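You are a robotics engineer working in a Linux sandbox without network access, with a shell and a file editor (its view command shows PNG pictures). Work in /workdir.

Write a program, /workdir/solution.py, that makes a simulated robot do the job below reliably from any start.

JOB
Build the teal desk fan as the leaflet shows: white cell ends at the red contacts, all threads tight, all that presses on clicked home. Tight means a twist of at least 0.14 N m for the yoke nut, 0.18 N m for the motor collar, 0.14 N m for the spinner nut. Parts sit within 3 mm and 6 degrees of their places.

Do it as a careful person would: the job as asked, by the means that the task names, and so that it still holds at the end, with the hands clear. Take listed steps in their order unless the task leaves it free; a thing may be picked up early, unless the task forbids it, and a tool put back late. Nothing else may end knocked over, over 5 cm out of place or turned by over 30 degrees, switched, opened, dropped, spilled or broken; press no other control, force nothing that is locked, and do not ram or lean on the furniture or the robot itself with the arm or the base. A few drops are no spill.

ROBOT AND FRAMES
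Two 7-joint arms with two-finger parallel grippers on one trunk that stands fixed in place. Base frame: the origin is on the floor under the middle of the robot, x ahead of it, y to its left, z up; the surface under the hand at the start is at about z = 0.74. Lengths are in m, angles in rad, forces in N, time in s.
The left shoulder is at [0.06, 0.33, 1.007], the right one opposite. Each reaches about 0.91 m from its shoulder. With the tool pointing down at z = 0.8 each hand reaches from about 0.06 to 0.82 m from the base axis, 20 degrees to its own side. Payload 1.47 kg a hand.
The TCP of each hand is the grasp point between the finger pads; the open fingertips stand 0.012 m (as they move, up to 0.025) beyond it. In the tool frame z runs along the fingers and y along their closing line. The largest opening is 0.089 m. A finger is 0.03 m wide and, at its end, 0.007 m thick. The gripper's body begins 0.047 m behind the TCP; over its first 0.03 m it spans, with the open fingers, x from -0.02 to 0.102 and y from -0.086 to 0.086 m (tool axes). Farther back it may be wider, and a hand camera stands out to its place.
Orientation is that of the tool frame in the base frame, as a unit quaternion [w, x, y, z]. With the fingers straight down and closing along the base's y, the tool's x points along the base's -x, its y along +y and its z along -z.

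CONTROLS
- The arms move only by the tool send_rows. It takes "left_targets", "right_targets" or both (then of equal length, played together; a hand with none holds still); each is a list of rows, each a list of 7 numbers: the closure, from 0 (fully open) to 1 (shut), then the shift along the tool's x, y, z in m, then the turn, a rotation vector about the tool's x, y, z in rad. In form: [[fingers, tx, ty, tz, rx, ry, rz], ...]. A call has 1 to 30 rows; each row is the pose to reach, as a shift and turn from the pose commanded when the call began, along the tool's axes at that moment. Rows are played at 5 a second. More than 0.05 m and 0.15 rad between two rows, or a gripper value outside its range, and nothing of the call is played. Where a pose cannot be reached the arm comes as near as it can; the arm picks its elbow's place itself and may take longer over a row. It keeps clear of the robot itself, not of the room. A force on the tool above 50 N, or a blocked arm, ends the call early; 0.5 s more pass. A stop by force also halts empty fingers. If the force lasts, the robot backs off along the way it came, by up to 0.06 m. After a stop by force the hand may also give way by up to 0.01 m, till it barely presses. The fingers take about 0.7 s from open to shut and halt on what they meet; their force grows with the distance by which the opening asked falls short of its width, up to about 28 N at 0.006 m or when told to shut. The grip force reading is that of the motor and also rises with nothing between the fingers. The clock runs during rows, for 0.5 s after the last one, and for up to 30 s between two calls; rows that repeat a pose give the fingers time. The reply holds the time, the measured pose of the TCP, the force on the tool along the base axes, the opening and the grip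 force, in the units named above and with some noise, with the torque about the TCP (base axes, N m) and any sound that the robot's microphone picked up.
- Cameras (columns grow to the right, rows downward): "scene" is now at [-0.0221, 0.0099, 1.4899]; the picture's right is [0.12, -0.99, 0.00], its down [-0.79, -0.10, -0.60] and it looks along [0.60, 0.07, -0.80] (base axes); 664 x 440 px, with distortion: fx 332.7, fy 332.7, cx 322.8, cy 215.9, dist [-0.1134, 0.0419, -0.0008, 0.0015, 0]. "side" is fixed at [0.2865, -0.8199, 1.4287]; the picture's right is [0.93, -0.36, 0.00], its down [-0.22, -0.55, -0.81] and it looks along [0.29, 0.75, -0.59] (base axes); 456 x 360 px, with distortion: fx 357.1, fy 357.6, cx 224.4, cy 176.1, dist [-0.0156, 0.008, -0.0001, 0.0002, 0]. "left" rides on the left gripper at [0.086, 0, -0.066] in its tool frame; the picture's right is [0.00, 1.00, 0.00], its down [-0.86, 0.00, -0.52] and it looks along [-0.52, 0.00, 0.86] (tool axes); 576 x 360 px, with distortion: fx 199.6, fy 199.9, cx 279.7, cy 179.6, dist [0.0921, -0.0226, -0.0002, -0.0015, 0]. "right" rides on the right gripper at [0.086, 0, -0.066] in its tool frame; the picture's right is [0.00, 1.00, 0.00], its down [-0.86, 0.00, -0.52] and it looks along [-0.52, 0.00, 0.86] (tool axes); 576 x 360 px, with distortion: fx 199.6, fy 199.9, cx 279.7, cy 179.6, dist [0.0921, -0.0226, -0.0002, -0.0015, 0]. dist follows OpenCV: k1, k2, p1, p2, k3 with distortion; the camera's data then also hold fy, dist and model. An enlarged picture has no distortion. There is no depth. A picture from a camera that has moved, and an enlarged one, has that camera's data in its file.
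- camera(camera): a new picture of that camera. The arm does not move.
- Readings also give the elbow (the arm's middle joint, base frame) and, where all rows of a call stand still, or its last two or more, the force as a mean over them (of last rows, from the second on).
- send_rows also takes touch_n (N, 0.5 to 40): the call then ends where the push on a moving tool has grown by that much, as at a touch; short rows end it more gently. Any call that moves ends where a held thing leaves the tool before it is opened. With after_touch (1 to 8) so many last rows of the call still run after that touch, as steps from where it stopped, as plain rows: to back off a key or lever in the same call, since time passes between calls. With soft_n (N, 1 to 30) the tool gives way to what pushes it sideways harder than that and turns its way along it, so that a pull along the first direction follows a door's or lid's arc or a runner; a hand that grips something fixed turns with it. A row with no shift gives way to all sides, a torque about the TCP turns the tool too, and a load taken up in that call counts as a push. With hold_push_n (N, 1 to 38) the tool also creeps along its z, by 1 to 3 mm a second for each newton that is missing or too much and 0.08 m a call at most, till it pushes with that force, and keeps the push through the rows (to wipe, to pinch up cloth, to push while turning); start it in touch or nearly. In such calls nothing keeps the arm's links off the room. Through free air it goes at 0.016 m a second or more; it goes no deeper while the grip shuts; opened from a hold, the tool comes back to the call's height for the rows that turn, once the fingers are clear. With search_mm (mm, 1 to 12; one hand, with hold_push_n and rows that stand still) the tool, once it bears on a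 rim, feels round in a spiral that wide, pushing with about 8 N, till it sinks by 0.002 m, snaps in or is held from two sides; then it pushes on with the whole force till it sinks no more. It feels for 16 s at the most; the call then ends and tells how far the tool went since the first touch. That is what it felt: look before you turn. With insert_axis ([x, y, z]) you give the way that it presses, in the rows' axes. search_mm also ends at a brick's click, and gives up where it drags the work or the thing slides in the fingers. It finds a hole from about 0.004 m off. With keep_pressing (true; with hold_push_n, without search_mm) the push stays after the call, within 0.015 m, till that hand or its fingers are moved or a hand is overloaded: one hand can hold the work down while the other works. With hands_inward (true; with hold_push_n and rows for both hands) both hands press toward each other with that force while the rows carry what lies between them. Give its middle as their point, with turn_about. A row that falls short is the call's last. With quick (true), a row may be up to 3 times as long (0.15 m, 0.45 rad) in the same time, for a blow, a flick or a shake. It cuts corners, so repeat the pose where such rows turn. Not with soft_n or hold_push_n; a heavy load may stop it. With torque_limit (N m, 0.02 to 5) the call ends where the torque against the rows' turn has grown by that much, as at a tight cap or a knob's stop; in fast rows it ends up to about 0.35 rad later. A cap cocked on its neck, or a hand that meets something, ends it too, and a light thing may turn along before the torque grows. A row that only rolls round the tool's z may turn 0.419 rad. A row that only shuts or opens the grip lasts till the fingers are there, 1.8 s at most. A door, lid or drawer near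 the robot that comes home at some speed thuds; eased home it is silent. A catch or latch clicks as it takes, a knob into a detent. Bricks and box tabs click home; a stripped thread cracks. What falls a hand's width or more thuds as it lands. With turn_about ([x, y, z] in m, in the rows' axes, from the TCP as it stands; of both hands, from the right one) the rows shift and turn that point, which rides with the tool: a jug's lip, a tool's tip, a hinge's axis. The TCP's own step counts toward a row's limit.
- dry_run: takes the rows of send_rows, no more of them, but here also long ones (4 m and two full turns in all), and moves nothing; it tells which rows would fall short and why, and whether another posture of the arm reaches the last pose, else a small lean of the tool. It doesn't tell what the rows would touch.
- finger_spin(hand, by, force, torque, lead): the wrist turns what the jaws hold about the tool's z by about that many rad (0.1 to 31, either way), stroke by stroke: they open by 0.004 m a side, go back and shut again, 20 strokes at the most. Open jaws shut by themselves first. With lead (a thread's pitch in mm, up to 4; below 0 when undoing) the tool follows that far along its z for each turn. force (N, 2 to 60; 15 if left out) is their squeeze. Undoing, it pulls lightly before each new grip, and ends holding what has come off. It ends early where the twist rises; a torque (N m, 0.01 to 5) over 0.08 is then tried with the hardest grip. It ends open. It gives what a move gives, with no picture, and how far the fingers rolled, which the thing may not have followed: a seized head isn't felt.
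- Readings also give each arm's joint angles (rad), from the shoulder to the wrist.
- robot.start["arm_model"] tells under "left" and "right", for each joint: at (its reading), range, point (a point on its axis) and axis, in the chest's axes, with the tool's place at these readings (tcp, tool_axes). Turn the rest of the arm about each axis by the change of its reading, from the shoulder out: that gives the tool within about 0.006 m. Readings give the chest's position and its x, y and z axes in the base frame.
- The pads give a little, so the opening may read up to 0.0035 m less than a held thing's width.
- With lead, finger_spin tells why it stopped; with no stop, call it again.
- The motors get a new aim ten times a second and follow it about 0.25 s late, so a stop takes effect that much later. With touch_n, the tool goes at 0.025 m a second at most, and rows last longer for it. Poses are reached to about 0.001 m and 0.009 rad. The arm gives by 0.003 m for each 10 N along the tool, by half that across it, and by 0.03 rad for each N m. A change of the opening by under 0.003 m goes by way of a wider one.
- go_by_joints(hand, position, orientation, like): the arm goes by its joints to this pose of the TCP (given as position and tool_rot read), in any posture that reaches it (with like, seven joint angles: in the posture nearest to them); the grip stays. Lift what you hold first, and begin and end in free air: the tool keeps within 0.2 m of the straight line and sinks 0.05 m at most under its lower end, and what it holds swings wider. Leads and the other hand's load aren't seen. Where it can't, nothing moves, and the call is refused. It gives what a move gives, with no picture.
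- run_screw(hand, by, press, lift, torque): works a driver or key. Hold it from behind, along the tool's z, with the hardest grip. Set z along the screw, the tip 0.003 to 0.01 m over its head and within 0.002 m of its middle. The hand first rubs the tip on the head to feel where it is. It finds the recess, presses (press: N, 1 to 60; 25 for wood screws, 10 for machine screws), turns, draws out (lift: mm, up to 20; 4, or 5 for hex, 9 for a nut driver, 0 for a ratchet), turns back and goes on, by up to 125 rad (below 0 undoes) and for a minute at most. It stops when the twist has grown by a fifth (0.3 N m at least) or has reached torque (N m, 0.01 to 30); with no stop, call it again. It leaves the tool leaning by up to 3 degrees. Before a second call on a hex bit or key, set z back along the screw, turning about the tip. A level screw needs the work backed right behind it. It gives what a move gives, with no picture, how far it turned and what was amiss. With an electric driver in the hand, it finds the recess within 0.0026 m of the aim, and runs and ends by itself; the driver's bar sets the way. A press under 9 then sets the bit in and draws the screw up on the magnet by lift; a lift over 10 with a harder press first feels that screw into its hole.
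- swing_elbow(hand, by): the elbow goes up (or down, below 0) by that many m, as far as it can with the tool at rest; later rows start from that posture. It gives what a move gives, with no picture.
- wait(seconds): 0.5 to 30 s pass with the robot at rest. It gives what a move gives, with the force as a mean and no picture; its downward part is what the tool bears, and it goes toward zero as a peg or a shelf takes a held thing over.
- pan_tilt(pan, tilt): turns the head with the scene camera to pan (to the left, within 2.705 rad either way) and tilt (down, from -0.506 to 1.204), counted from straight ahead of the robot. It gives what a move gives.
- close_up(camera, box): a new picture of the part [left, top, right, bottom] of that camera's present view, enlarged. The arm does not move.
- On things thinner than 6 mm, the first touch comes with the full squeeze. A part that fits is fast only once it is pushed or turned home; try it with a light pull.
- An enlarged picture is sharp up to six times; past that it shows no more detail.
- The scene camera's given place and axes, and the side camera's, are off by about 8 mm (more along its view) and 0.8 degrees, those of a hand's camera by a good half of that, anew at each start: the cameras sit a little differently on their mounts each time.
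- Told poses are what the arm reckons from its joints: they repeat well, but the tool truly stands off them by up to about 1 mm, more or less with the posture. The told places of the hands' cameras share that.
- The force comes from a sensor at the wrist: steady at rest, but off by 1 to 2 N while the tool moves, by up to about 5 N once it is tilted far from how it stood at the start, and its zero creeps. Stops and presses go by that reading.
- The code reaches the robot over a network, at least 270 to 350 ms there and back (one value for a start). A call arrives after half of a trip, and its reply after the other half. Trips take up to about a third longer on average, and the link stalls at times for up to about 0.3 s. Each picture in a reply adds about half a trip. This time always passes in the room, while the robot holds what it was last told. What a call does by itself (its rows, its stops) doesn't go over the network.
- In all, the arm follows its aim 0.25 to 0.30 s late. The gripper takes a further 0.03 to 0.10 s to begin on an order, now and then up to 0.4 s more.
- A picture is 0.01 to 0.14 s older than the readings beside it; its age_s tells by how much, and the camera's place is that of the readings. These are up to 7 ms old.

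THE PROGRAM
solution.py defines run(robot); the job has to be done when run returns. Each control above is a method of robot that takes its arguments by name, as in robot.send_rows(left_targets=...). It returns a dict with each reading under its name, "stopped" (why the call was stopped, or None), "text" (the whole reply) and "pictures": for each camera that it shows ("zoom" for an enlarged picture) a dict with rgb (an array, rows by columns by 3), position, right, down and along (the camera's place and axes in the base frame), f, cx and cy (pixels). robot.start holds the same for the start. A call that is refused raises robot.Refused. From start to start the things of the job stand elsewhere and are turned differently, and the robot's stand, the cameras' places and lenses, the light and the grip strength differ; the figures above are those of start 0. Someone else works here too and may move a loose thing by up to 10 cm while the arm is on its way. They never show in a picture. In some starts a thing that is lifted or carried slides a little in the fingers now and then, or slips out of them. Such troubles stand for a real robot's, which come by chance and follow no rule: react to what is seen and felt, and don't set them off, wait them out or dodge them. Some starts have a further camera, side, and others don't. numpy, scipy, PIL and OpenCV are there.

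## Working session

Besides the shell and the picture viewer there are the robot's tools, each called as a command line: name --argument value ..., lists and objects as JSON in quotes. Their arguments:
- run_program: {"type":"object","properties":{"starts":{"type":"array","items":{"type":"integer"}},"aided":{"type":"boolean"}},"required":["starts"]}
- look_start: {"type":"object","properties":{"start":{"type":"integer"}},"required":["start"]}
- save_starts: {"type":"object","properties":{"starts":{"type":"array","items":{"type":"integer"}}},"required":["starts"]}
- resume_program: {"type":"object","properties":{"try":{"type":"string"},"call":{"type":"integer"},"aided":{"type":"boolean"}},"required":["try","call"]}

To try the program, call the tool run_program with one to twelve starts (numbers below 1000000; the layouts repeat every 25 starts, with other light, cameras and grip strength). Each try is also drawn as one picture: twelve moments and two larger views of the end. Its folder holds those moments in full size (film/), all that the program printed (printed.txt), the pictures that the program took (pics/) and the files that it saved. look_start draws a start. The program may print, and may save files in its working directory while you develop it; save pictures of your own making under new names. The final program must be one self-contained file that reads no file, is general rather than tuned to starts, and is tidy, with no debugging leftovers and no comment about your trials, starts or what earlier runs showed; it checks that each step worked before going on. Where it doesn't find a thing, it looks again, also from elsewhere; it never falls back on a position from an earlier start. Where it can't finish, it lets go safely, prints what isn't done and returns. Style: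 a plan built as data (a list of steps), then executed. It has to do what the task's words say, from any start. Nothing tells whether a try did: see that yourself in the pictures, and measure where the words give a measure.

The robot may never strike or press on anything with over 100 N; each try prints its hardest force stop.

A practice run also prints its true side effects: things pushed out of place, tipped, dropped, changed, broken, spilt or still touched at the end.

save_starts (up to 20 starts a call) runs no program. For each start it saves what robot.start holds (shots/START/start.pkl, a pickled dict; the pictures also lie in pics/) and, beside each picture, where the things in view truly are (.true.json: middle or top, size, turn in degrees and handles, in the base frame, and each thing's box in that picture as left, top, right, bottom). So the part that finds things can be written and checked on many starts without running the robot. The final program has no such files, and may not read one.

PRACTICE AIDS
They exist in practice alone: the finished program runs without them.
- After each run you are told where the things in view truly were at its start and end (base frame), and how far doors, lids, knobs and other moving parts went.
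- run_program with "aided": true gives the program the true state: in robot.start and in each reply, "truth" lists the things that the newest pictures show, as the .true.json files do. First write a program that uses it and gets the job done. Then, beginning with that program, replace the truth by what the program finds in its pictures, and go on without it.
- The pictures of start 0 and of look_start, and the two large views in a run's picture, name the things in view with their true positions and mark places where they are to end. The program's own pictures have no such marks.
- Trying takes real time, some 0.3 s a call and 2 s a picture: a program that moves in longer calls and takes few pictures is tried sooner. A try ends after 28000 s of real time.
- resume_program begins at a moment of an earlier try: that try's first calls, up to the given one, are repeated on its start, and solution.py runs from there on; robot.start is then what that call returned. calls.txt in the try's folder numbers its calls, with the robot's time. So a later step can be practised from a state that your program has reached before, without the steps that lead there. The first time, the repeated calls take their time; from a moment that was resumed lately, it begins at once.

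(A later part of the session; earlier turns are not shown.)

```bash
cd /workdir; cat src/picture.py src/detect.py
```

```text
# --------------------------------------------------------------------------
# Pictures, and fitting shapes to their edges
# --------------------------------------------------------------------------

class Picture:
    """An enlarged picture (which has no distortion) with its camera."""

    def __init__(self, data, correction=np.eye(4), cast=0.0):
        self.rgb = np.asarray(data["rgb"], np.float32)
        self.smooth = cv2.GaussianBlur(self.rgb, (0, 0), 1.0)
        axes = np.array([data["right"], data["down"], data["along"]], float).T
        self.told = pose(data["position"], Rotation.from_matrix(axes).as_rotvec())
        self.camera = self.told @ correction
        self.cast = cast
        self.f, self.centre = float(data["f"]), np.array([data["cx"], data["cy"]], float)
        self.size = np.array(self.rgb.shape[1::-1])
        self.screens = []
        self.taken = np.zeros(self.rgb.shape[:2], np.uint8)
        self.clues = {}

    def pixels(self, points):
        """Pixels of points given in the camera's frame."""
        return self.f * points[..., :2] / np.maximum(points[..., 2:], 1e-3) + self.centre

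    def project(self, points):
        return self.pixels(apply(inv(self.camera), points))

    def shows(self, pixels, margin=0.0):
        return np.all((pixels >= margin) & (pixels <= self.size - 1 - margin), -1)

    def grain(self, point):
        """The size of a pixel at that point."""
        return float(apply(inv(self.camera), point)[2]) / self.f

    def screen(self, shape, T):
        """Notes a known thing, which hides what lies behind it and is nothing else."""
        self.screens.append((shape.solids, inv(T)))
        for solid in shape.solids:
            corners = apply(inv(self.camera) @ T, solid.corners)
            if corners[:, 2].min() > 5 * MM:
                cv2.fillConvexPoly(self.taken, cv2.convexHull(np.rint(self.pixels(corners)).astype(np.int32)), 1)

    def screened(self, points):
        hidden = np.zeros(len(points), bool)
        for solids, back in self.screens:
            doubt = ~hidden & (sample(self.taken, self.project(points)[None])[0] > 0 if len(points) else False)
            hidden[doubt] = hidden_by(solids, apply(back, points[doubt]), apply(back, self.camera[:3, 3]))
        return hidden


def sample(image, pixels):
    places = pixels.astype(np.float32)
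    return cv2.remap(image, places[..., 0], places[..., 1], cv2.INTER_LINEAR, borderMode=cv2.BORDER_REPLICATE)


def mosaic(tiles):
    """Joins enlarged pictures of one camera into one."""
    f = min(tile["f"] for tile in tiles)
    boxes = [(np.array([[0, 0], tile["rgb"].shape[1::-1]]) - [tile["cx"], tile["cy"]]) * f / tile["f"] for tile in tiles]
    low = np.min([box[0] for box in boxes], 0)
    size = tuple(int(x) for x in np.max([box[1] for box in boxes], 0) - low)
    total = np.zeros((size[1], size[0], 4), np.float32)
    for tile, box in zip(tiles, boxes):
        rows, columns = (np.minimum(np.arange(n), np.arange(n)[::-1]) for n in tile["rgb"].shape[:2])
        share = np.outer(np.minimum(rows, 20) + 0.01, np.minimum(columns, 20) + 0.01)[..., None]
        layer = np.concatenate([tile["rgb"] * share, share], 2).astype(np.float32)
        total += cv2.warpAffine(layer, np.c_[np.eye(2) * f / tile["f"], box[0] - low], size)
    return dict(tiles[0], rgb=total[..., :3] / np.maximum(total[..., 3:], 1e-9), f=f, cx=-low[0], cy=-low[1])


class EdgeView:
    """The edges of a shape that one picture should show, and where it does show them."""

    STEP = 0.5
    NOISE = 2.0

    def __init__(self, shape, picture, to_camera):
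        self.picture = picture
        self.grain = max(float(apply(to_camera, shape.middle)[2]), 0.03) / picture.f
        points, ways, out, trust = seen_edges(shape.solids, inv(to_camera)[:3, 3], max(4 * self.grain, 0.5 * MM))
        seen = picture.shows(picture.pixels(apply(to_camera, points)), 4)
        seen[seen] = ~picture.screened(apply(picture.camera @ to_camera, points[seen] + 0.3 * MM * out[seen]))
        self.points, self.ways, self.trust = points[seen], ways[seen], trust[seen]
        self.share = float(self.trust.sum() / max(trust.sum(), 1e-6))

    def match(self, to_camera, reach):
        """Looks across each edge, up to reach pixels, for the step in colour that belongs to it."""
        at = self.picture.pixels(apply(to_camera, self.points))
        way = self.picture.pixels(apply(to_camera, self.points + 1e-4 * self.ways)) - at
        way /= np.linalg.norm(way, axis=1, keepdims=True) + 1e-12
        self.normals = way[:, ::-1] * [1, -1]
        if not len(at):
            self.found, self.weight = at, self.trust
            return
        count = int(reach / self.STEP) + 3
        offsets = np.arange(-count, count + 1) * self.STEP
        across = at[:, None] + offsets[:, None] * self.normals[:, None]
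        profile = sum(sample(self.picture.smooth, across + k * way[:, None]) for k in (-3, -1.5, 0, 1.5, 3)) / 5
        slope = np.linalg.norm(profile[:, 2:] - profile[:, :-2], axis=2) / (2 * self.STEP)
        left, middle, right = slope[:, :-2], slope[:, 1:-1], slope[:, 2:]
        offsets = offsets[2:-2]
        worth = np.where((middle >= left) & (middle > right) & (middle > self.NOISE), np.sqrt(middle), 0)
        best = np.argmax(worth * np.exp(-1.5 * (offsets / reach) ** 2), 1)
        a, b, c, worth = (x[np.arange(len(at)), best] for x in (left, middle, right, worth))
        offset = offsets[best] + self.STEP * np.clip(0.5 * (a - c) / np.minimum(a - 2 * b + c, -1e-6), -1, 1)
        self.found = at + offset[:, None] * self.normals
        self.weight = self.trust * ramp(worth ** 2, self.NOISE, 4 * self.NOISE)

    def misses(self, to_camera):
        return np.sum((self.picture.pixels(apply(to_camera, self.points)) - self.found) * self.normals, 1)

    def support(self, to_camera):
        """How much of the edges the picture shows where they should be."""
        near = np.exp(-0.5 * (self.misses(to_camera) / max(1.0, 0.25 * MM / self.grain)) ** 2)
        return float(np.sum(np.minimum(2 * self.weight, self.trust) * near))


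@dataclass
class Fit:
    values: np.ndarray
    doubt: np.ndarray
    agreement: float
    share: float
    views: list
    pose: np.ndarray = None
    score: float = 0.0


def adjust(shape, pictures, placing, spread, reach):
    """Finds the values for which placing(values), the shape's pose in each camera, fits the pictures."""
    free = np.flatnonzero(spread)
    values, stiffness = np.zeros(len(spread)), 1 / np.array(spread, float)[free] ** 2
    for k, fraction in enumerate((1, 0.8, 0.6, 0.45, 0.3, 0.2, 0, 0)):
        places = placing(values)
        if k in (0, 4):
            views = [EdgeView(shape, picture, place) for picture, place in zip(pictures, places)]
        moved = [placing(values + 1e-6 * np.eye(len(spread))[j]) for j in free]
        normal, pull = np.diag(stiffness), values[free] * stiffness
        for i, view in enumerate(views):
            span = max(2.0, max(fraction * reach, 0.35 * MM) / view.grain)
            view.match(places[i], span)
            miss = view.misses(places[i])
            slopes = np.array([view.misses(other[i]) - miss for other in moved]).T / 1e-6
            weight = 0.3 * view.weight / (miss ** 2 + (span / 3) ** 2)
            normal, pull = normal + slopes.T @ (slopes * weight[:, None]), pull + slopes.T @ (weight * miss)
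        values[free] -= np.linalg.solve(normal, pull)
    doubt = np.zeros(len(spread))
    doubt[free] = np.sqrt(np.diag(np.linalg.inv(normal)))
    support = sum(view.support(place) for view, place in zip(views, placing(values)))
    agreement = support / max(sum(view.trust.sum() for view in views), 1e-6)
    return Fit(values, doubt, float(agreement), max(view.share for view in views), views)


def fit(shape, pictures, T, spread, reach, frame=None):
    """Fits a pose, which may shift and turn by about spread along the axes of frame."""
    frame = pose(apply(T, shape.middle)) if frame is None else frame
    rest, cameras = inv(frame) @ T, [inv(picture.camera) @ frame for picture in pictures]
    result = adjust(shape, pictures, lambda x: [camera @ nudge(x) @ rest for camera in cameras], spread, reach)
    result.pose = frame @ nudge(result.values) @ rest
    return result


def on_level(shape, shift=20 * MM, turn=0.3, T=np.eye(4)):
    """The spread of a thing that rests on a level surface."""
    return (shift, shift, 0, 0, 0, turn if shape.period or abs(T[2, 2]) < 0.9 else 0)


# --------------------------------------------------------------------------
# Searching pictures for shapes by their colours and edges
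# --------------------------------------------------------------------------

COLOURS = ("mat", "teal", "lime", "light", "grey", "dark", "purple", "orange", "red")
SLANTS = 8
UNKNOWN = 0.3


def chroma(rgb):
    logs = np.log(rgb + 8.0)
    return logs[..., 1] - logs[..., 0], logs[..., 2] - logs[..., 1]


def colour_cast(rgb):
    """How much too blue a camera shows the green mat."""
    green, blue = chroma(cv2.GaussianBlur(np.asarray(rgb, np.float32), (0, 0), 1.5))
    mat = (green > 0.4) & (blue < 0.05)
    return float(np.median((blue + 0.1 * green)[mat])) + 0.085 if mat.sum() > 500 else 0.0


def colour_maps(rgb, cast):
    green, blue = chroma(rgb)
    blue = blue - cast
    value = rgb[..., 1]
    usual = float(np.median(value[green > 0.2])) if np.mean(green > 0.2) > 0.02 else 90.0
    nearby = cv2.resize(cv2.medianBlur(value[::6, ::6].astype(np.uint8), 11), value.shape[::-1])
    neutral = ramp(np.abs(green), 0.3, 0.14) * ramp(np.abs(blue), 0.35, 0.2)
    bluish = blue + 0.1 * green
    maps = dict(
        mat=np.maximum(ramp(green, 0.0, 0.15) * ramp(bluish, 0.04, -0.02), UNKNOWN),
        teal=ramp(green, 0.08, 0.25) * ramp(bluish, -0.06, -0.01),
        lime=ramp(green, 0.0, 0.1) * ramp(blue + 0.25 * green, 0.03, -0.06),
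        light=neutral * ramp(value / usual, 0.7, 1.25),
        grey=neutral,
        dark=neutral * ramp(value / np.maximum(usual, nearby), 2.0, 1.1),
        purple=ramp(blue - green, 0.15, 0.45) * ramp(blue, 0.05, 0.2),
        orange=ramp(blue, -0.2, -0.4) * ramp(green, 0.15, 0.0),
        red=ramp(green, -0.05, -0.3) * ramp(np.abs(blue), 0.35, 0.2))
    return [maps[name] for name in COLOURS]


def edge_maps(rgb):
    root = cv2.GaussianBlur(np.sqrt(np.maximum(rgb, 0)), (0, 0), 0.7)
    across, down = (cv2.Sobel(root, cv2.CV_32F, *axis, scale=1 / 8) for axis in ((1, 0), (0, 1)))
    xx, xy, yy = (np.sum(a * b, 2) for a, b in ((across, across), (across, down), (down, down)))
    angles = np.arange(SLANTS) * math.pi / SLANTS
    slopes = [np.sqrt(np.maximum(s * s * xx - 2 * s * c * xy + c * c * yy, 0))
              for s, c in zip(np.sin(angles).tolist(), np.cos(angles).tolist())]
    maps = []
    for k in range(SLANTS):
        strength = np.maximum(slopes[k] - slopes[k - SLANTS // 2], 0) ** 2
        maps.append(cv2.blur(cv2.dilate(strength / (strength + 0.04), np.ones((2, 2))), (2, 2), anchor=(0, 0)))
    return maps


def shrinkage(tolerance, grain):
    return 2 ** (max(0, round(2 * math.log2(tolerance / grain))) / 2)


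def clues(picture, shrink):
    """Maps of how much each pixel looks like each colour and each slant of edge, at a coarser size."""
    if shrink not in picture.clues:
        small = cv2.resize(picture.rgb, None, fx=1 / shrink, fy=1 / shrink, interpolation=cv2.INTER_AREA)
        maps = colour_maps(cv2.GaussianBlur(small, (0, 0), 0.6), picture.cast) + edge_maps(small)
        picture.clues[shrink] = np.pad(np.array(maps, np.float32), ((0, 0), (1, 1), (1, 1)), constant_values=UNKNOWN), 0
    maps, known = picture.clues[shrink]
    if known != len(picture.screens):
        taken = np.pad(cv2.resize(picture.taken, (maps.shape[2] - 2, maps.shape[1] - 2), interpolation=cv2.INTER_AREA), 1)
        maps[:, taken > 0] = UNKNOWN
        picture.clues[shrink] = maps, len(picture.screens)
    return maps


@functools.lru_cache(maxsize=4000)
def probes(shape, eye, tolerance):
    """Points on and round a shape as seen from an eye, what each should look like, and its weight."""
    eye, rng = shape.middle + np.array(eye), np.random.default_rng(0)
    spacing = max(1.5 * tolerance, shape.radius / 14)
    points, ways, out, trust = seen_edges(shape.solids, eye, spacing)
    rows = [np.c_[points, ways, np.full(len(trust), -1), np.outer(trust / trust.sum(), [1, 0, 0])]]
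    patches = {}
    for solid in (solid for solid in shape.solids if solid.colour):
        skin, normals, flank = solid.skin(spacing)
        area = np.sum(normals * (eye - skin), 1) * ~(flank & solid.mirror) * np.where(flank, 0.6, 1.0)
        patches.setdefault(solid.colour, []).append(np.c_[skin + 0.1 * MM * normals, area][area > 0])
    sight = (points - eye) / np.linalg.norm(points - eye, axis=1, keepdims=True)
    aside = np.cross(ways, sight)
    aside *= (np.sign(np.sum(aside * out, 1)) / (np.linalg.norm(aside, axis=1) + 1e-9))[:, None]
    patches["mat"] = [np.c_[points + (2 * tolerance + MM) * aside + 2 * shape.radius * sight, trust]]
    for colour, patch in patches.items():
        patch = np.vstack(patch)
        patch = patch[rng.permutation(len(patch))[:160]]
        patch = patch[~hidden_by(shape.solids, patch[:, :3], eye)][:60]
        if colour == "mat":
            patch[:, :3] += 2 * shape.radius * (eye - patch[:, :3]) / np.linalg.norm(eye - patch[:, :3], axis=1, keepdims=True)
        weight = patch[:, 3] / max(patch[:, 3].sum(), 1e-9) * len(patch) ** 0.5
        rows.append(np.c_[patch[:, :3], np.tile([0, 0, 0, COLOURS.index(colour)], (len(patch), 1)),
                          np.outer(weight, [0, 0, 1] if colour == "mat" else [0, 1, 0])])
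    rows = np.vstack(rows)
    return rows[:, :3], rows[:, 3:6], rows[:, 6].astype(int), rows[:, 7:] / np.maximum(rows[:, 7:].sum(0), 1e-9)


def likeness(shape, picture, T, shifts, tolerance):
    """For the shape at T and each shift: how well its edges, its colours and the mat round it show."""
    middle, back = apply(T, shape.middle), inv(picture.camera)
    eye = apply(inv(T), picture.camera[:3, 3]) - shape.middle
    distance = 1.3 ** round(math.log(norm(eye), 1.3))
    eye = np.round(eye / norm(eye) * 8) / 8 * distance
    points, ways, layers, weights = probes(shape, tuple(eye), tolerance)
    shrink = shrinkage(tolerance, picture.grain(middle))
    maps = clues(picture, shrink)
    points = apply(back @ T, points)
    way = picture.pixels(points + 1e-4 * ways @ (back @ T)[:3, :3].T) - picture.pixels(points)
    slant = np.rint(np.arctan2(way[:, 1], way[:, 0]) / math.pi * SLANTS).astype(int) % SLANTS
    layers = np.where(layers < 0, len(COLOURS) + slant, layers)
    shifts = (shifts @ back[:3, :3].T).astype(np.float32)
    x, y, z = (points[:, k].astype(np.float32) + shifts[:, k, None] for k in range(3))
    scale = np.float32(picture.f / shrink) / z
    centre = ((picture.centre + 0.5) / shrink + 1).tolist()
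    columns = np.clip(x * scale + centre[0], 0, maps.shape[2] - 1).astype(np.int32)
    rows = np.clip(y * scale + centre[1], 0, maps.shape[1] - 1).astype(np.int32)
    return maps.ravel()[(layers * maps.shape[1] + rows) * maps.shape[2] + columns] @ weights


def merit(marks):
    edges, colours, mat = np.moveaxis(marks, -1, 0)
    return (edges + 0.02) ** 0.5 * (colours + 0.02) ** 0.5 * (0.5 + 0.5 * mat)


def coarseness(shape):
    return float(np.clip(shape.radius / 20, 1.25 * MM, 8 * MM))


def search(shape, picture, places, rest=np.eye(4), yaws=None, keep=3, tolerance=None):
    """The likeliest poses of a shape at the given places, best first. rest is how it lies at yaw 0."""
    tolerance = tolerance or coarseness(shape)
    if yaws is None:
        period = shape.period if abs(rest[2, 2]) > 0.99 else 2 * math.pi
        yaws = np.linspace(0, period, max(1, round(period * shape.radius / tolerance / 2.5)), endpoint=False)
    found = []
    tiles = np.round((places[:, :2] - places[:, :2].mean(0)) / 0.16)
    for tile in np.unique(tiles, axis=0):
        batch = places[np.all(tiles == tile, 1)]
        centre = batch.mean(0)
        for yaw in yaws:
            T = flat(*centre, yaw) @ rest
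            merits = merit(likeness(shape, picture, T, batch - centre, tolerance))
            for _ in range(keep):
                k = np.argmax(merits)
                found.append((merits[k], shifted(T, batch[k] - centre)))
                merits[np.linalg.norm(batch - batch[k], axis=1) < 4 * tolerance] = 0
    best = []
    for _, T in sorted(found, key=lambda item: -item[0]):
        near = [other for other in best if norm(apply(T, shape.middle) - apply(other, shape.middle)) < 6 * tolerance]
        apart = [abs(wrap(norm(rotvec(inv(other) @ T)), shape.period or 1e-6)) * shape.radius for other in near]
        if min(apart, default=1.0) > 6 * tolerance and (len(near) < 2 or len(places) == 1):
            best.append(T)
        if len(best) == keep:
            break
    return best


def polish(shape, picture, T):
    """Fits a pose that a search has given, and scores it."""
    tolerance, spread = coarseness(shape), on_level(shape, T=T)
    if picture.grain(T[:3, 3]) < tolerance / 2:
        tolerance = max(tolerance / 2.5, 0.7 * MM)
        turns = np.linspace(-3, 3, 7) * 1.5 * tolerance / shape.radius if spread[5] else [0.0]
        middle = apply(T, shape.middle)
        T = search(shape, picture, grid(middle, 4 * tolerance, tolerance), shifted(T, -middle), turns, 1, tolerance)[0]
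    result = fit(shape, [picture], T, spread, 2.5 * tolerance)
    if shape is DRUM and tilt_of(T) < 0.1:
        poses = search(shape.key, picture, result.pose[None, :3, 3], keep=5, tolerance=tolerance)
        turned = [fit(shape.key, [picture], T, on_level(shape, 0.5 * MM), 2 * tolerance) for T in poses]
        T = max(turned, key=lambda other: other.agreement).pose
        result = fit(shape, [picture], T, spread, tolerance)
    result.score = score(shape, picture, result)
    return result


def score(shape, picture, result):
    tolerance = max(coarseness(shape) / 2.5, 0.7 * MM, picture.grain(result.pose[:3, 3]))
    marks = likeness(shape, picture, result.pose, np.zeros((1, 3)), tolerance)[0]
    return float(merit(np.r_[(marks[0] + result.agreement * result.share ** 0.5) / 2, marks[1:]]))


def promising(shape, picture, places, rest=np.eye(4)):
    """Those places at which the picture shows some edges and enough of the shape's main colour."""
    grain = picture.grain(places.mean(0))
    shrink = shrinkage(coarseness(shape), grain)
    maps = clues(picture, shrink)
    width = 1 + 2 * int(0.8 * shape.radius / grain / shrink)
    pixels = picture.project(places + apply(rest, shape.middle))
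    worth = picture.shows(pixels)
    colour = maps[COLOURS.index(max(shape.solids[:2], key=lambda solid: solid.colour == "dark").colour)]
    for layer, least in ((colour, 0.04), (maps[len(COLOURS):].max(0) ** 3, 0.04)):
        amount = cv2.blur(np.where(layer > UNKNOWN + 0.01, layer, 0), (width, width))
        columns, rows = np.clip((pixels + 0.5) / shrink + 1, 0, np.array(amount.shape[::-1]) - 1).astype(int).T
        worth &= amount[rows, columns] > least
    return places[worth]


def sightings(shape, picture, places, rest=np.eye(4), keep=4):
    """Scored fits of a shape at the most likely of the given places, best first."""
    places = promising(shape, picture, places, rest)
    poses = search(shape, picture, places, rest, keep=keep) if len(places) else []
    return sorted((polish(shape, picture, T) for T in poses), key=lambda result: -result.score)
```

```bash
cd /workdir; cat src/arm.py src/world.py src/eyes.py
```

```text
# --------------------------------------------------------------------------
# The arms: kinematics, the hand's bulk, moves and cameras
# --------------------------------------------------------------------------

OPEN = 0.0889
DOWN = np.diag([1.0, -1.0, -1.0, 1.0])
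UPPER_ARM, FOREARM, WRIST = (0.0525, 0.293), (-0.0775, 0.3425), (-0.076, 0.2469)
STRETCH = 0.638
ROLL_LIMIT = 2.9


class Trouble(Exception):
    """Something did not go as planned; the step is looked at afresh."""


def fingertip(gap):
    """How far the fingertips stand beyond the TCP."""
    return math.sqrt(0.055 ** 2 - (0.035465 - (OPEN - gap) / 2) ** 2) - 0.030039


def tool_down(x, y, z, yaw=0.0, lean=0.0):
    """A tool pose with the camera on the side of yaw, and the fingers leaning that way."""
    return flat(x, y, z, yaw) @ pose(rotvec=(0, -lean, 0)) @ DOWN


def backed(T, distance):
    return T @ pose((0, 0, -distance))


@functools.lru_cache(maxsize=None)
def hand_boxes(gap):
    """Lowest and highest corners of boxes that hold the half of the hand on the tool's +y side."""
    pad, tip = gap / 2 / MM, fingertip(gap) / MM
    fingers = [(-15.5, pad, tip - deep, 15.5, pad + thick, tip - shallow)
               for shallow, deep, thick in ((0, 6, 8), (6, 14, 11), (14, 26, 16), (26, 40, 23), (40, 75, 36))]
    body = [(-20, 0, -80, 20, pad + 41, -47), (-40, 0, -160, 40, 60, -77),
            (60, 0, -95, 106, 26, -47), (0, 0, -160, 112, 28, -80), (-48, 0, -260, 48, 48, -150)]
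    return np.array(fingers + body).reshape(-1, 2, 3) * MM


def box_distance(boxes, points):
    """For each point its distance from the nearest box; below 0 inside."""
    beyond = np.maximum(boxes[:, 0] - points[:, None], points[:, None] - boxes[:, 1])
    return (np.linalg.norm(np.maximum(beyond, 0), axis=2) + np.minimum(beyond.max(2), 0)).min(1)


@functools.lru_cache(maxsize=None)
def fingers_shape(gap):
    """The fingers as the hand's camera sees them."""
    return Shape(360, *(Solid(oblong(32, (high[1] - low[1]) / MM, 0, k * (high[1] + low[1]) / 2 / MM),
                              low[2] / MM, high[2] / MM) for low, high in hand_boxes(gap)[:5] for k in BOTH))


class Camera:
    """One of the robot's cameras, with what has been learnt about how it sits."""

    def __init__(self, robot, name):
        self.robot, self.name = robot, name
        self.lens = robot.start["pictures"][name]
        self.cast = colour_cast(self.lens["rgb"])
        self.place = Picture(self.lens).told
        self.correction = np.eye(4)
        self.size = np.array(self.lens["rgb"].shape[1::-1])

    def box(self, points):
        """The part of the present view that holds the points."""
        local = apply(inv(self.place @ self.correction), points)
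        xy = np.clip(local[:, :2] / np.maximum(local[:, 2:], 0.01), -1.5, 1.5)
        square = np.sum(xy ** 2, 1, keepdims=True)
        k1, k2 = self.lens.get("dist", (0, 0))[:2]
        pixels = self.lens["f"] * xy * (1 + k1 * square + k2 * square ** 2) + [self.lens["cx"], self.lens["cy"]]
        half = np.clip(np.ptp(np.clip(pixels, 0, self.size), axis=0) / 2, self.size / 12, self.size / 2)
        middle = np.clip((np.clip(pixels, 0, self.size).min(0) + np.clip(pixels, 0, self.size).max(0)) / 2,
                         half, self.size - half)
        return [int(x) for x in (*(middle - half), *(middle + half))]

    def enlarge(self, points=None):
        box = [0, 0, *map(int, self.size)] if points is None else self.box(points)
        return self.robot.close_up(camera=self.name, box=box)["pictures"]["zoom"]

    def photo(self, points=None):
        picture = Picture(self.enlarge(points), self.correction, self.cast)
        self.place = picture.told
        return picture


class Arm:
    """An arm that is kept with its elbow up, and what its hand holds."""

    def __init__(self, robot, side):
        self.robot, self.side = robot, side
        self.sign = 1 if side == "left" else -1
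        self.shoulder = np.array([0.06, 0.33 * self.sign, 1.007])
        self.rest = tool_down(0.27, 0.33 * self.sign, 1.22)
        self.camera = Camera(robot, side)
        self.mount, self.sounds = np.eye(4), []
        place = self.camera.place
        self.note(robot.start)
        self.mount = inv(self.pose) @ place
        self.aim, self.closure = self.pose, 0.0
        self.calibrated = False
        self.held, self.hold = None, None

    def solve(self, T):
        """The joint angles for a tool pose, or None if it is out of comfortable reach."""
        upper, fore = math.hypot(*UPPER_ARM), math.hypot(*FOREARM)
        z, tcp = T[:3, 2], T[:3, 3] - self.shoulder
        front = np.cross(z, np.cross(UP, tcp))
        forward = front = front / norm(front)
        for _ in range(12):
            wrist = tcp - WRIST[1] * z + WRIST[0] * forward
            span = norm(wrist)
            if not 0.16 < span < STRETCH or norm(wrist[:2]) < 0.07:
                return None
            azimuth, lean = math.atan2(wrist[1], wrist[0]), math.atan2(norm(wrist[:2]), wrist[2])
            q2 = lean - math.acos((upper ** 2 + span ** 2 - fore ** 2) / (2 * upper * span)) - math.atan2(*UPPER_ARM)
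            q24 = lean + math.acos((fore ** 2 + span ** 2 - upper ** 2) / (2 * fore * span)) - math.atan2(*FOREARM)
            along = np.array([math.cos(azimuth) * math.sin(q24), math.sin(azimuth) * math.sin(q24), math.cos(q24)])
            before, forward = forward, along - (along @ z) * z + 1e-3 * math.copysign(1, along @ front) * front
            forward = forward / math.copysign(norm(forward), forward @ front)
            if norm(forward - before) < 2e-3:
                break
        else:
            return None
        hinge, across = np.cross(forward, z), np.array([-math.sin(azimuth), math.cos(azimuth), 0])
        q5 = math.atan2(np.cross(across, hinge) @ along, across @ hinge)
        q6 = math.atan2(along @ forward, along @ z)
        q7 = math.atan2(-T[:3, 1] @ forward, T[:3, 0] @ forward)
        if abs(q7) > ROLL_LIMIT or not 0 < q24 - q2 < 3.1 or q6 < -1.5 or abs(q2) > 1.9:
            return None
        return np.array([azimuth, q2, 0, q24 - q2, q5, q6, q7]) * [-self.sign, 1, 1, 1, -self.sign, 1, -self.sign]

    def links(self, joints):
        """The tool pose for joint angles, and the places of the elbow and the wrist."""
        rolls = [flat(yaw=-self.sign * angle) for angle in joints[::2]]
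        bends = [pose(rotvec=(0, angle, 0)) for angle in joints[1::2]]
        upper, fore, hand = (pose((ahead, 0, up)) for ahead, up in (UPPER_ARM, FOREARM, WRIST))
        elbow = pose(self.shoulder) @ rolls[0] @ bends[0] @ rolls[1] @ upper
        wrist = elbow @ bends[1] @ fore
        return wrist @ rolls[2] @ bends[2] @ hand @ rolls[3] @ flat(yaw=math.pi), elbow[:3, 3], wrist[:3, 3]

    def note(self, reply):
        w, *xyz = reply[self.side + "_tool_rot"]
        self.pose = pose(reply[self.side + "_position"], Rotation.from_quat([*xyz, w]).as_rotvec())
        self.camera.place = self.pose @ self.mount
        self.gap = reply[self.side + "_finger_gap"]
        self.force = np.array(reply[self.side + "_wrist_force"])
        self.torque = np.array(reply[self.side + "_wrist_torque"])
        self.joints = np.array(reply[self.side + "_joint angles"])
        for line in reply.get("text", "").splitlines():
            if line.startswith("heard"):
                self.sounds += re.findall("snap|pop|crack", line)
        return reply

    def follow(self, *legs, step=0.045, roll=0.4, **options):
        """Moves in straight lines. A leg is a tool pose, or an opening of the fingers."""
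        rows, last = [], np.zeros(6)
        for leg in legs:
            if np.isscalar(leg):
                self.closure = float(np.clip(1 - leg / OPEN, 0, 1))
                rows.append([self.closure, *last])
                continue
            goal = twist(inv(self.aim) @ leg)
            turn = roll if norm((goal - last)[:5]) < 1e-6 else min(roll, 0.14)
            count = math.ceil(max(norm((goal - last)[:3]) / step, norm((goal - last)[3:]) / turn, 1) - 1e-6)
            rows += [[self.closure, *(last + (goal - last) * (k + 1) / count)] for k in range(count)]
            last = goal
        rows = np.array(rows, float)
        reply = self.note(self.robot.send_rows(**{self.side + "_targets": rows.tolist()}, **options))
        reached = twist(inv(self.aim) @ self.pose)
        if reply["stopped"]:
            way = np.linspace(np.vstack([np.zeros(6), rows[:-1, 1:]]), rows[:, 1:], 50).reshape(-1, 6)
            last = way[np.argmin(np.linalg.norm((way - reached) * (1, 1, 1, 0.05, 0.05, 0.05), axis=1))]
        self.aim = self.aim @ nudge(last)
        return reply

    def swing(self, T):
        """Goes to a tool pose by the joints, or in rows along the same way where the robot declines that."""
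        x, y, z, w = Rotation.from_matrix(T[:3, :3]).as_quat()
        joints = self.solve(T)
        try:
            reply = self.note(self.robot.go_by_joints(
                hand=self.side, position=T[:3, 3].tolist(), orientation=[float(v) for v in (w, x, y, z)],
                like=joints.tolist()))
        except self.robot.Refused:
            trace("REFUSED", self.joints, joints)
            way = np.linspace(self.joints, joints, int(np.abs(joints - self.joints).max() / 0.3) + 2)
            for stop in [self.links(q)[0] for q in way[1:-1]] + [T]:
                reply = self.follow(stop)
                if reply["stopped"]:
                    break
            return reply
        self.aim = self.pose if reply["stopped"] else T
        return reply

    def photo(self, points=None):
        picture = self.camera.photo(points)
        self.pose = picture.told @ inv(self.mount)
        picture.screen(fingers_shape(round(self.gap, 3)), self.pose)
        return picture


# --------------------------------------------------------------------------
# What is where, and how much room the hands have
# --------------------------------------------------------------------------

STOCK = dict(base=BASE, shell=SHELL, drum=DRUM, grille=GRILLE, yoke=YOKE, impeller=IMPELLER,
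             cell1=CELL, cell2=CELL, rack=RACK, board=BOARD, collar=COLLAR, motor=MOTOR, spinner=SPINNER,
             nut=NUT, knob1=KNOB, knob2=KNOB, cap=CAP, weight1=WEIGHT, weight2=WEIGHT, clip1=CLIP, clip2=CLIP)
FAR = 0.04


@dataclass(eq=False)
class Part:
    name: str
    shape: Shape
    pose: np.ndarray = None
    doubt: float = 0.0
    fitted: bool = False
    pixel: np.ndarray = None
    last_seen: np.ndarray = None
    aslant: bool = False

    def lose(self, near=None):
        self.last_seen = self.middle if near is None else near
        self.pose, self.pixel, self.aslant = None, None, False

    @property
    def middle(self):
        return apply(self.pose, self.shape.middle)


def bounds(shape, T, margin=0.0):
    """The corners of a box round a shape."""
    low, high = shape.corners.min(0) - margin, shape.corners.max(0) + margin
    return apply(T, list(itertools.product(*zip(low, high))))


class World:
    def __init__(self):
        self.parts = {name: Part(name, shape) for name, shape in STOCK.items()}
        self.leaflet = Part("leaflet", LEAFLET, doubt=0.015)
        self.bench = None

    def standing(self, but=()):
        """Everything whose place is known."""
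        return [part for part in (self.leaflet, *self.parts.values()) if part.pose is not None and part not in but]

    def loose(self):
        return [part for part in self.standing() if not part.fitted and part.shape not in (LEAFLET, RACK)]

    def fan(self):
        return [part for part in self.standing() if part.fitted]

    def on_rack(self, T):
        """Whether a cell at T overlaps the rack."""
        rack = self.parts["rack"].pose
        axis = apply(T, [(x * MM, 0, 0) for x in (-22, 0, 22)])
        return rack is not None and np.all(np.abs(apply(inv(rack), axis)[:, :2]) < RACK.corners.max(0)[:2], 1).any()

    def places(self, step):
        """A grid over the part of the bench on which things may lie."""
        xy = np.mgrid[-0.39:0.37:step, -0.58:0.58:step].reshape(2, -1).T
        return apply(self.bench, np.c_[xy, np.zeros(len(xy))])

    def gaps(self, T, boxes, but=(), mirrored=False):
        """How far boxes (in the frame T) are from each thing that is near."""
        back, near = inv(T), {}
        parts = self.standing(but)
        fold = (lambda points: np.c_[points[:, 0], np.abs(points[:, 1]), points[:, 2]]) if mirrored else np.asarray
        rough = box_distance(boxes, fold(apply(back, [part.middle for part in parts])))
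        for part, distance in zip(parts, rough):
            if distance < part.shape.radius + FAR:
                near[part] = box_distance(boxes, fold(apply(back @ part.pose, part.shape.cloud))).min() - part.doubt
        return near

    def room(self, arm, T, gap, but=(), load=None, joints=None):
        """The room round a hand at T, with its arm and what it carries, by thing; None stands for the furniture."""
        boxes = hand_boxes(round(gap, 3))
        near = self.gaps(T, boxes, but, mirrored=True)
        joints = arm.solve(T) if joints is None else joints
        if joints is None:
            return {None: -1.0}
        _, elbow, wrist = arm.links(joints)
        limb = np.linspace(elbow, wrist, 6)
        outline = np.array([box[pick, [0, 1, 2]] for box in boxes for pick in itertools.product((0, 1), repeat=3)])
        outline = apply(T, np.vstack([outline, outline * [1, -1, 1]]))
        walls = [(BENCH.corners.max(0)[:2] - apply(inv(self.bench), points)[:, :2]).min() - thick
                 for points, thick in ((outline, 0.0), (limb, 0.065))]
        near[None] = min(*walls, limb[:, 2].min() - TABLE_Z - 0.07, outline[:, 2].min() - TABLE_Z + 2 * MM)
        for part in self.standing(but):
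            if np.linalg.norm(limb - part.middle, axis=1).min() < part.shape.radius + 0.1:
                cloud = apply(part.pose, part.shape.cloud[::3])
                near[part] = min(near.get(part, FAR), np.linalg.norm(cloud - limb[:, None], axis=2).min() - 0.065)
        if load is not None:
            shape, hold = load
            box = np.array([[shape.corners.min(0), shape.corners.max(0)]])
            for part, distance in self.gaps(T @ hold, box, but).items():
                near[part] = min(near.get(part, FAR), distance)
            near[None] = min(near[None], bounds(shape, T @ hold)[:, 2].min() - TABLE_Z)
        return near

    def least_room(self, *arguments, **options):
        return min(FAR, *self.room(*arguments, **options).values())

    def free_floor(self, places, but=()):
        """For each place on the bench, how far the nearest thing or edge is."""
        free = (BENCH.corners.max(0)[:2] - np.abs(apply(inv(self.bench), places)[:, :2])).min(1)
        for part in self.standing(but):
            tree = cKDTree(apply(part.pose, part.shape.cloud)[:, :2])
            free = np.minimum(free, tree.query(places[:, :2])[0] - part.doubt)
        return free


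# --------------------------------------------------------------------------
# Looking: the survey of the bench, close looks, and the hand cameras' mounts
# --------------------------------------------------------------------------

LIKELY = 0.55
MOUNT_SPREAD = (5 * MM, 5 * MM, 8 * MM, 0.012, 0.012, 0.012)


class Eyes:
    def __init__(self, robot, world):
        self.robot, self.world = robot, world
        self.scene = Camera(robot, "scene")
        self.survey_view, self.landmarks = None, []

    def find_bench(self):
        """Finds the leaflet and, by it, the bench."""
        self.robot.pan_tilt(pan=0.0, tilt=0.9)
        picture = self.scene.photo()
        start = search(LEAFLET, picture, grid((0.85, 0, TABLE_Z), 0.25, 0.01), yaws=(-0.05, 0, 0.05), keep=1)[0]
        self.world.leaflet.pose = fit(LEAFLET, [picture], start, on_level(LEAFLET), 0.02).pose
        picture.screen(LEAFLET, self.world.leaflet.pose)
        places = grid(apply(self.world.leaflet.pose, (-0.22, 0, 0)), 0.1, 0.01)
        start = search(BENCH, picture, places, yaws=(-0.02, 0, 0.02), keep=1)[0]
        self.world.bench = fit(BENCH, [picture], start, on_level(BENCH), 0.02).pose

    def overview(self):
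        """The whole bench as the scene camera shows it."""
        corners = [[(x + i, y + k, z) for i in (0, 0.42) for k in (0, 0.42) for z in (0, 0.03)]
                   for x in (-0.42, -0.02) for y in (-0.6, -0.21, 0.18)]
        tiles = [self.scene.enlarge(apply(self.world.bench, tile)) for tile in corners]
        return Picture(mosaic(tiles), self.scene.correction, self.scene.cast)

    def survey(self):
        """Looks over the whole bench for all parts."""
        picture = self.survey_view = self.overview()
        self.sort_out(picture, list(self.world.parts.values()), self.world.places, 0.012)
        for part in self.world.standing([self.world.leaflet]):
            part.pixel = picture.project(part.middle)

    def candidates(self, part, picture, places):
        """What could be a lost part in a picture, in any way that it may lie, best first."""
        for other in self.world.standing():
            picture.screen(other.shape, other.pose)
        sights = [sight for rest in rests(part.shape) for sight in sightings(part.shape, picture, places, rest, 3)]
        return sorted(sights, key=lambda sight: -sight.score)

    def sort_out(self, picture, wanted, places, doubt):
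        """Gives the wanted parts the likeliest of what the picture shows, the large ones first."""
        picture.screen(LEAFLET, self.world.leaflet.pose)
        large = [part for part in wanted if part.shape.radius > 0.05 or part.shape in (CELL, RACK)]
        for group in [[part] for part in large] + [[part for part in wanted if part not in large]]:
            seen = {shape: sightings(shape, picture, places(1.5 * coarseness(shape)), keep=2 + 4 * (len(group) > 1))
                    for shape in {part.shape for part in group}}
            while group:
                rated = [(score(part.shape, picture, sight), part, sight) for part in group for sight in seen[part.shape]]
                value, part, sight = max(rated, key=lambda item: item[0], default=(0, None, None))
                if value < (0.4 if part and part.shape is CELL else LIKELY):
                    break
                part.pose, part.doubt = sight.pose, doubt
                picture.screen(part.shape, part.pose)
                group = [other for other in group if other is not part]
                trace("seen", part.name, value, sight, picture, part.shape)
        for part in wanted:
            if part.shape is CELL and part.pose is not None and self.world.on_rack(part.pose):
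                ray = picture.camera[:3, 3] - part.middle
                part.pose, part.aslant = shifted(part.pose, ray * RACK_FLOOR / ray[2]), True

    def settle(self, part, T, doubt=0.0):
        """Notes a well measured pose, and corrects by it what only the scene camera has seen."""
        moved = part.pose is None or norm(T[:2, 3] - part.pose[:2, 3]) > 2 * part.doubt + 5 * MM
        part.pose, part.doubt = T, doubt
        pixel, part.pixel = part.pixel, None
        if pixel is None or moved:
            return
        self.landmarks.append((pixel, part.middle))
        pixels, points = (np.array(x) for x in zip(*self.landmarks))
        view = self.survey_view

        def misses(x):
            seen = view.pixels(apply(inv(view.told @ nudge(x)), points))
            return np.r_[(seen - pixels).ravel() / 1.5, x / (0.008, 0.008, 0.012, 0.014, 0.014, 0.014)]

        self.scene.correction = nudge(least_squares(misses, np.zeros(6), loss="soft_l1", x_scale=0.01).x)
        view.camera = view.told @ self.scene.correction
        for other in self.world.standing():
            if other.pixel is not None:
                ray = view.camera[:3, :3] @ np.r_[(other.pixel - view.centre) / view.f, 1]
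                middle = view.camera[:3, 3] + ray * (other.middle[2] - view.camera[2, 3]) / ray[2]
                other.pose = shifted(other.pose, middle - other.middle)
                other.doubt = min(other.doubt, 2 * MM + 0.02 * np.linalg.norm(points - middle, axis=1).min())

    def among_others(self, part, picture):
        """The picture, with the well known things near a part noted in it."""
        view = copy.copy(picture)
        view.screens, view.taken, view.clues = list(picture.screens), picture.taken.copy(), {}
        for other in self.world.standing([part]):
            if other.doubt < 5 * MM and other.shape is not RACK and norm(other.middle - part.middle) < 0.25:
                view.screen(other.shape, other.pose)
        return view

    def spot(self, part, picture, radius, any_way=False):
        """Finds a loose part within radius of where it is thought to lie."""
        view, shape = self.among_others(part, picture), part.shape
        centre = np.r_[part.middle[:2], TABLE_Z]
        places = grid(centre, radius, 1.5 * coarseness(shape))
        ways = rests(shape) if any_way else [shifted(part.pose, -centre)]
        poses = [T for rest in ways for T in search(shape, view, places, rest, keep=2 + 2 * (radius > 0.04))]
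        sight = max((polish(shape, view, T) for T in poses), key=lambda result: result.score)
        trace("spot", part.name, sight.score, sight, view, shape)
        return sight

    def triangulate(self, part, pictures):
        """Fits the height and slant of a part, too, from pictures taken at different places."""
        views, shape = [self.among_others(part, picture) for picture in pictures], part.shape
        frame = part.pose @ pose(shape.middle)
        spread = (0.01, 0.01, 0.01, 0.0 if shape is CELL else 0.2, 0.2, 0.2 if shape.period else 0.0)
        ray = views[0].camera[:3, 3] - part.middle
        starts = [shifted(frame @ pose(rotvec=(0, pitch, 0)) @ pose(-shape.middle), ray / ray[2] * rise)
                  for pitch in (-0.2, 0, 0.2) for rise in (-6 * MM, 0, 6 * MM)]
        sight = max((fit(shape, views, T, spread, 3 * MM, T @ pose(shape.middle)) for T in starts),
                    key=lambda result: result.agreement)
        trace("triangulate", part.name, sight.agreement, sight.pose[:3, 3] * 1000, tilt_of(sight.pose), sight, views[0], shape)
        return sight

    def glance(self, arm, picture, but=()):
        """Improves the places of the parts that only the scene camera has seen so far."""
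        for part in self.world.standing(but):
            in_view = picture.shows(picture.project(bounds(part.shape, part.pose))).all()
            if part.pixel is not None and in_view and picture.grain(part.middle) < 1.3 * MM:
                sight = self.spot(part, picture, 1.5 * part.doubt + 4 * MM)
                if sight.score > 0.7 and sight.share > 0.8:
                    self.settle(part, sight.pose, 1.5 * MM)

    def calibrate(self, arm, part, pictures):
        """Works out how a hand's camera sits from pictures of one part taken from several sides."""
        sights = [self.spot(part, picture, 0.04) for picture in pictures]
        views = [(picture, sight) for picture, sight in zip(pictures, sights) if sight.score > 0.45]
        if len(views) < 3:
            raise Trouble(f"the {arm.side} hand's camera does not show the {part.name}")
        start = views[0][1].pose
        marks = bounds(part.shape, np.eye(4))
        spread = np.array([*on_level(part.shape), *MOUNT_SPREAD])

        def placing(x):
            return [inv(picture.told @ nudge(x[6:])) @ start @ nudge(x[:6]) for picture, _ in views]

        def misses(x):
            return np.concatenate([x] + [(picture.pixels(apply(place, marks)) - picture.project(apply(sight.pose, marks))).ravel() / 8
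                                         for (picture, sight), place in zip(views, placing(x * spread))])

        rough = least_squares(misses, np.zeros(12), loss="soft_l1").x * spread
        pictures = [picture for picture, _ in views]
        sight_line = np.mean([apply(place, part.shape.middle) for place in placing(rough)], 0)
        guesses = [rough + np.r_[np.zeros(6), sight_line / norm(sight_line) * depth * MM, 0, 0, 0] for depth in range(-12, 13, 3)]
        for _ in range(2):
            results = [(adjust(part.shape, pictures, lambda x: placing(guess + x), spread, 2.5 * MM), guess) for guess in guesses]
            result, guess = max(results, key=lambda item: item[0].agreement)
            agreement, values = result.agreement, guess + result.values
            guesses = [values]
        trace("calibrate", arm.side, agreement, values[6:] * 1000)
        if agreement < 0.4:
            raise Trouble(f"the pictures of the {part.name} do not agree with each other")
        arm.camera.correction, arm.calibrated = nudge(values[6:]), True
        self.settle(part, start @ nudge(values[:6]))
```

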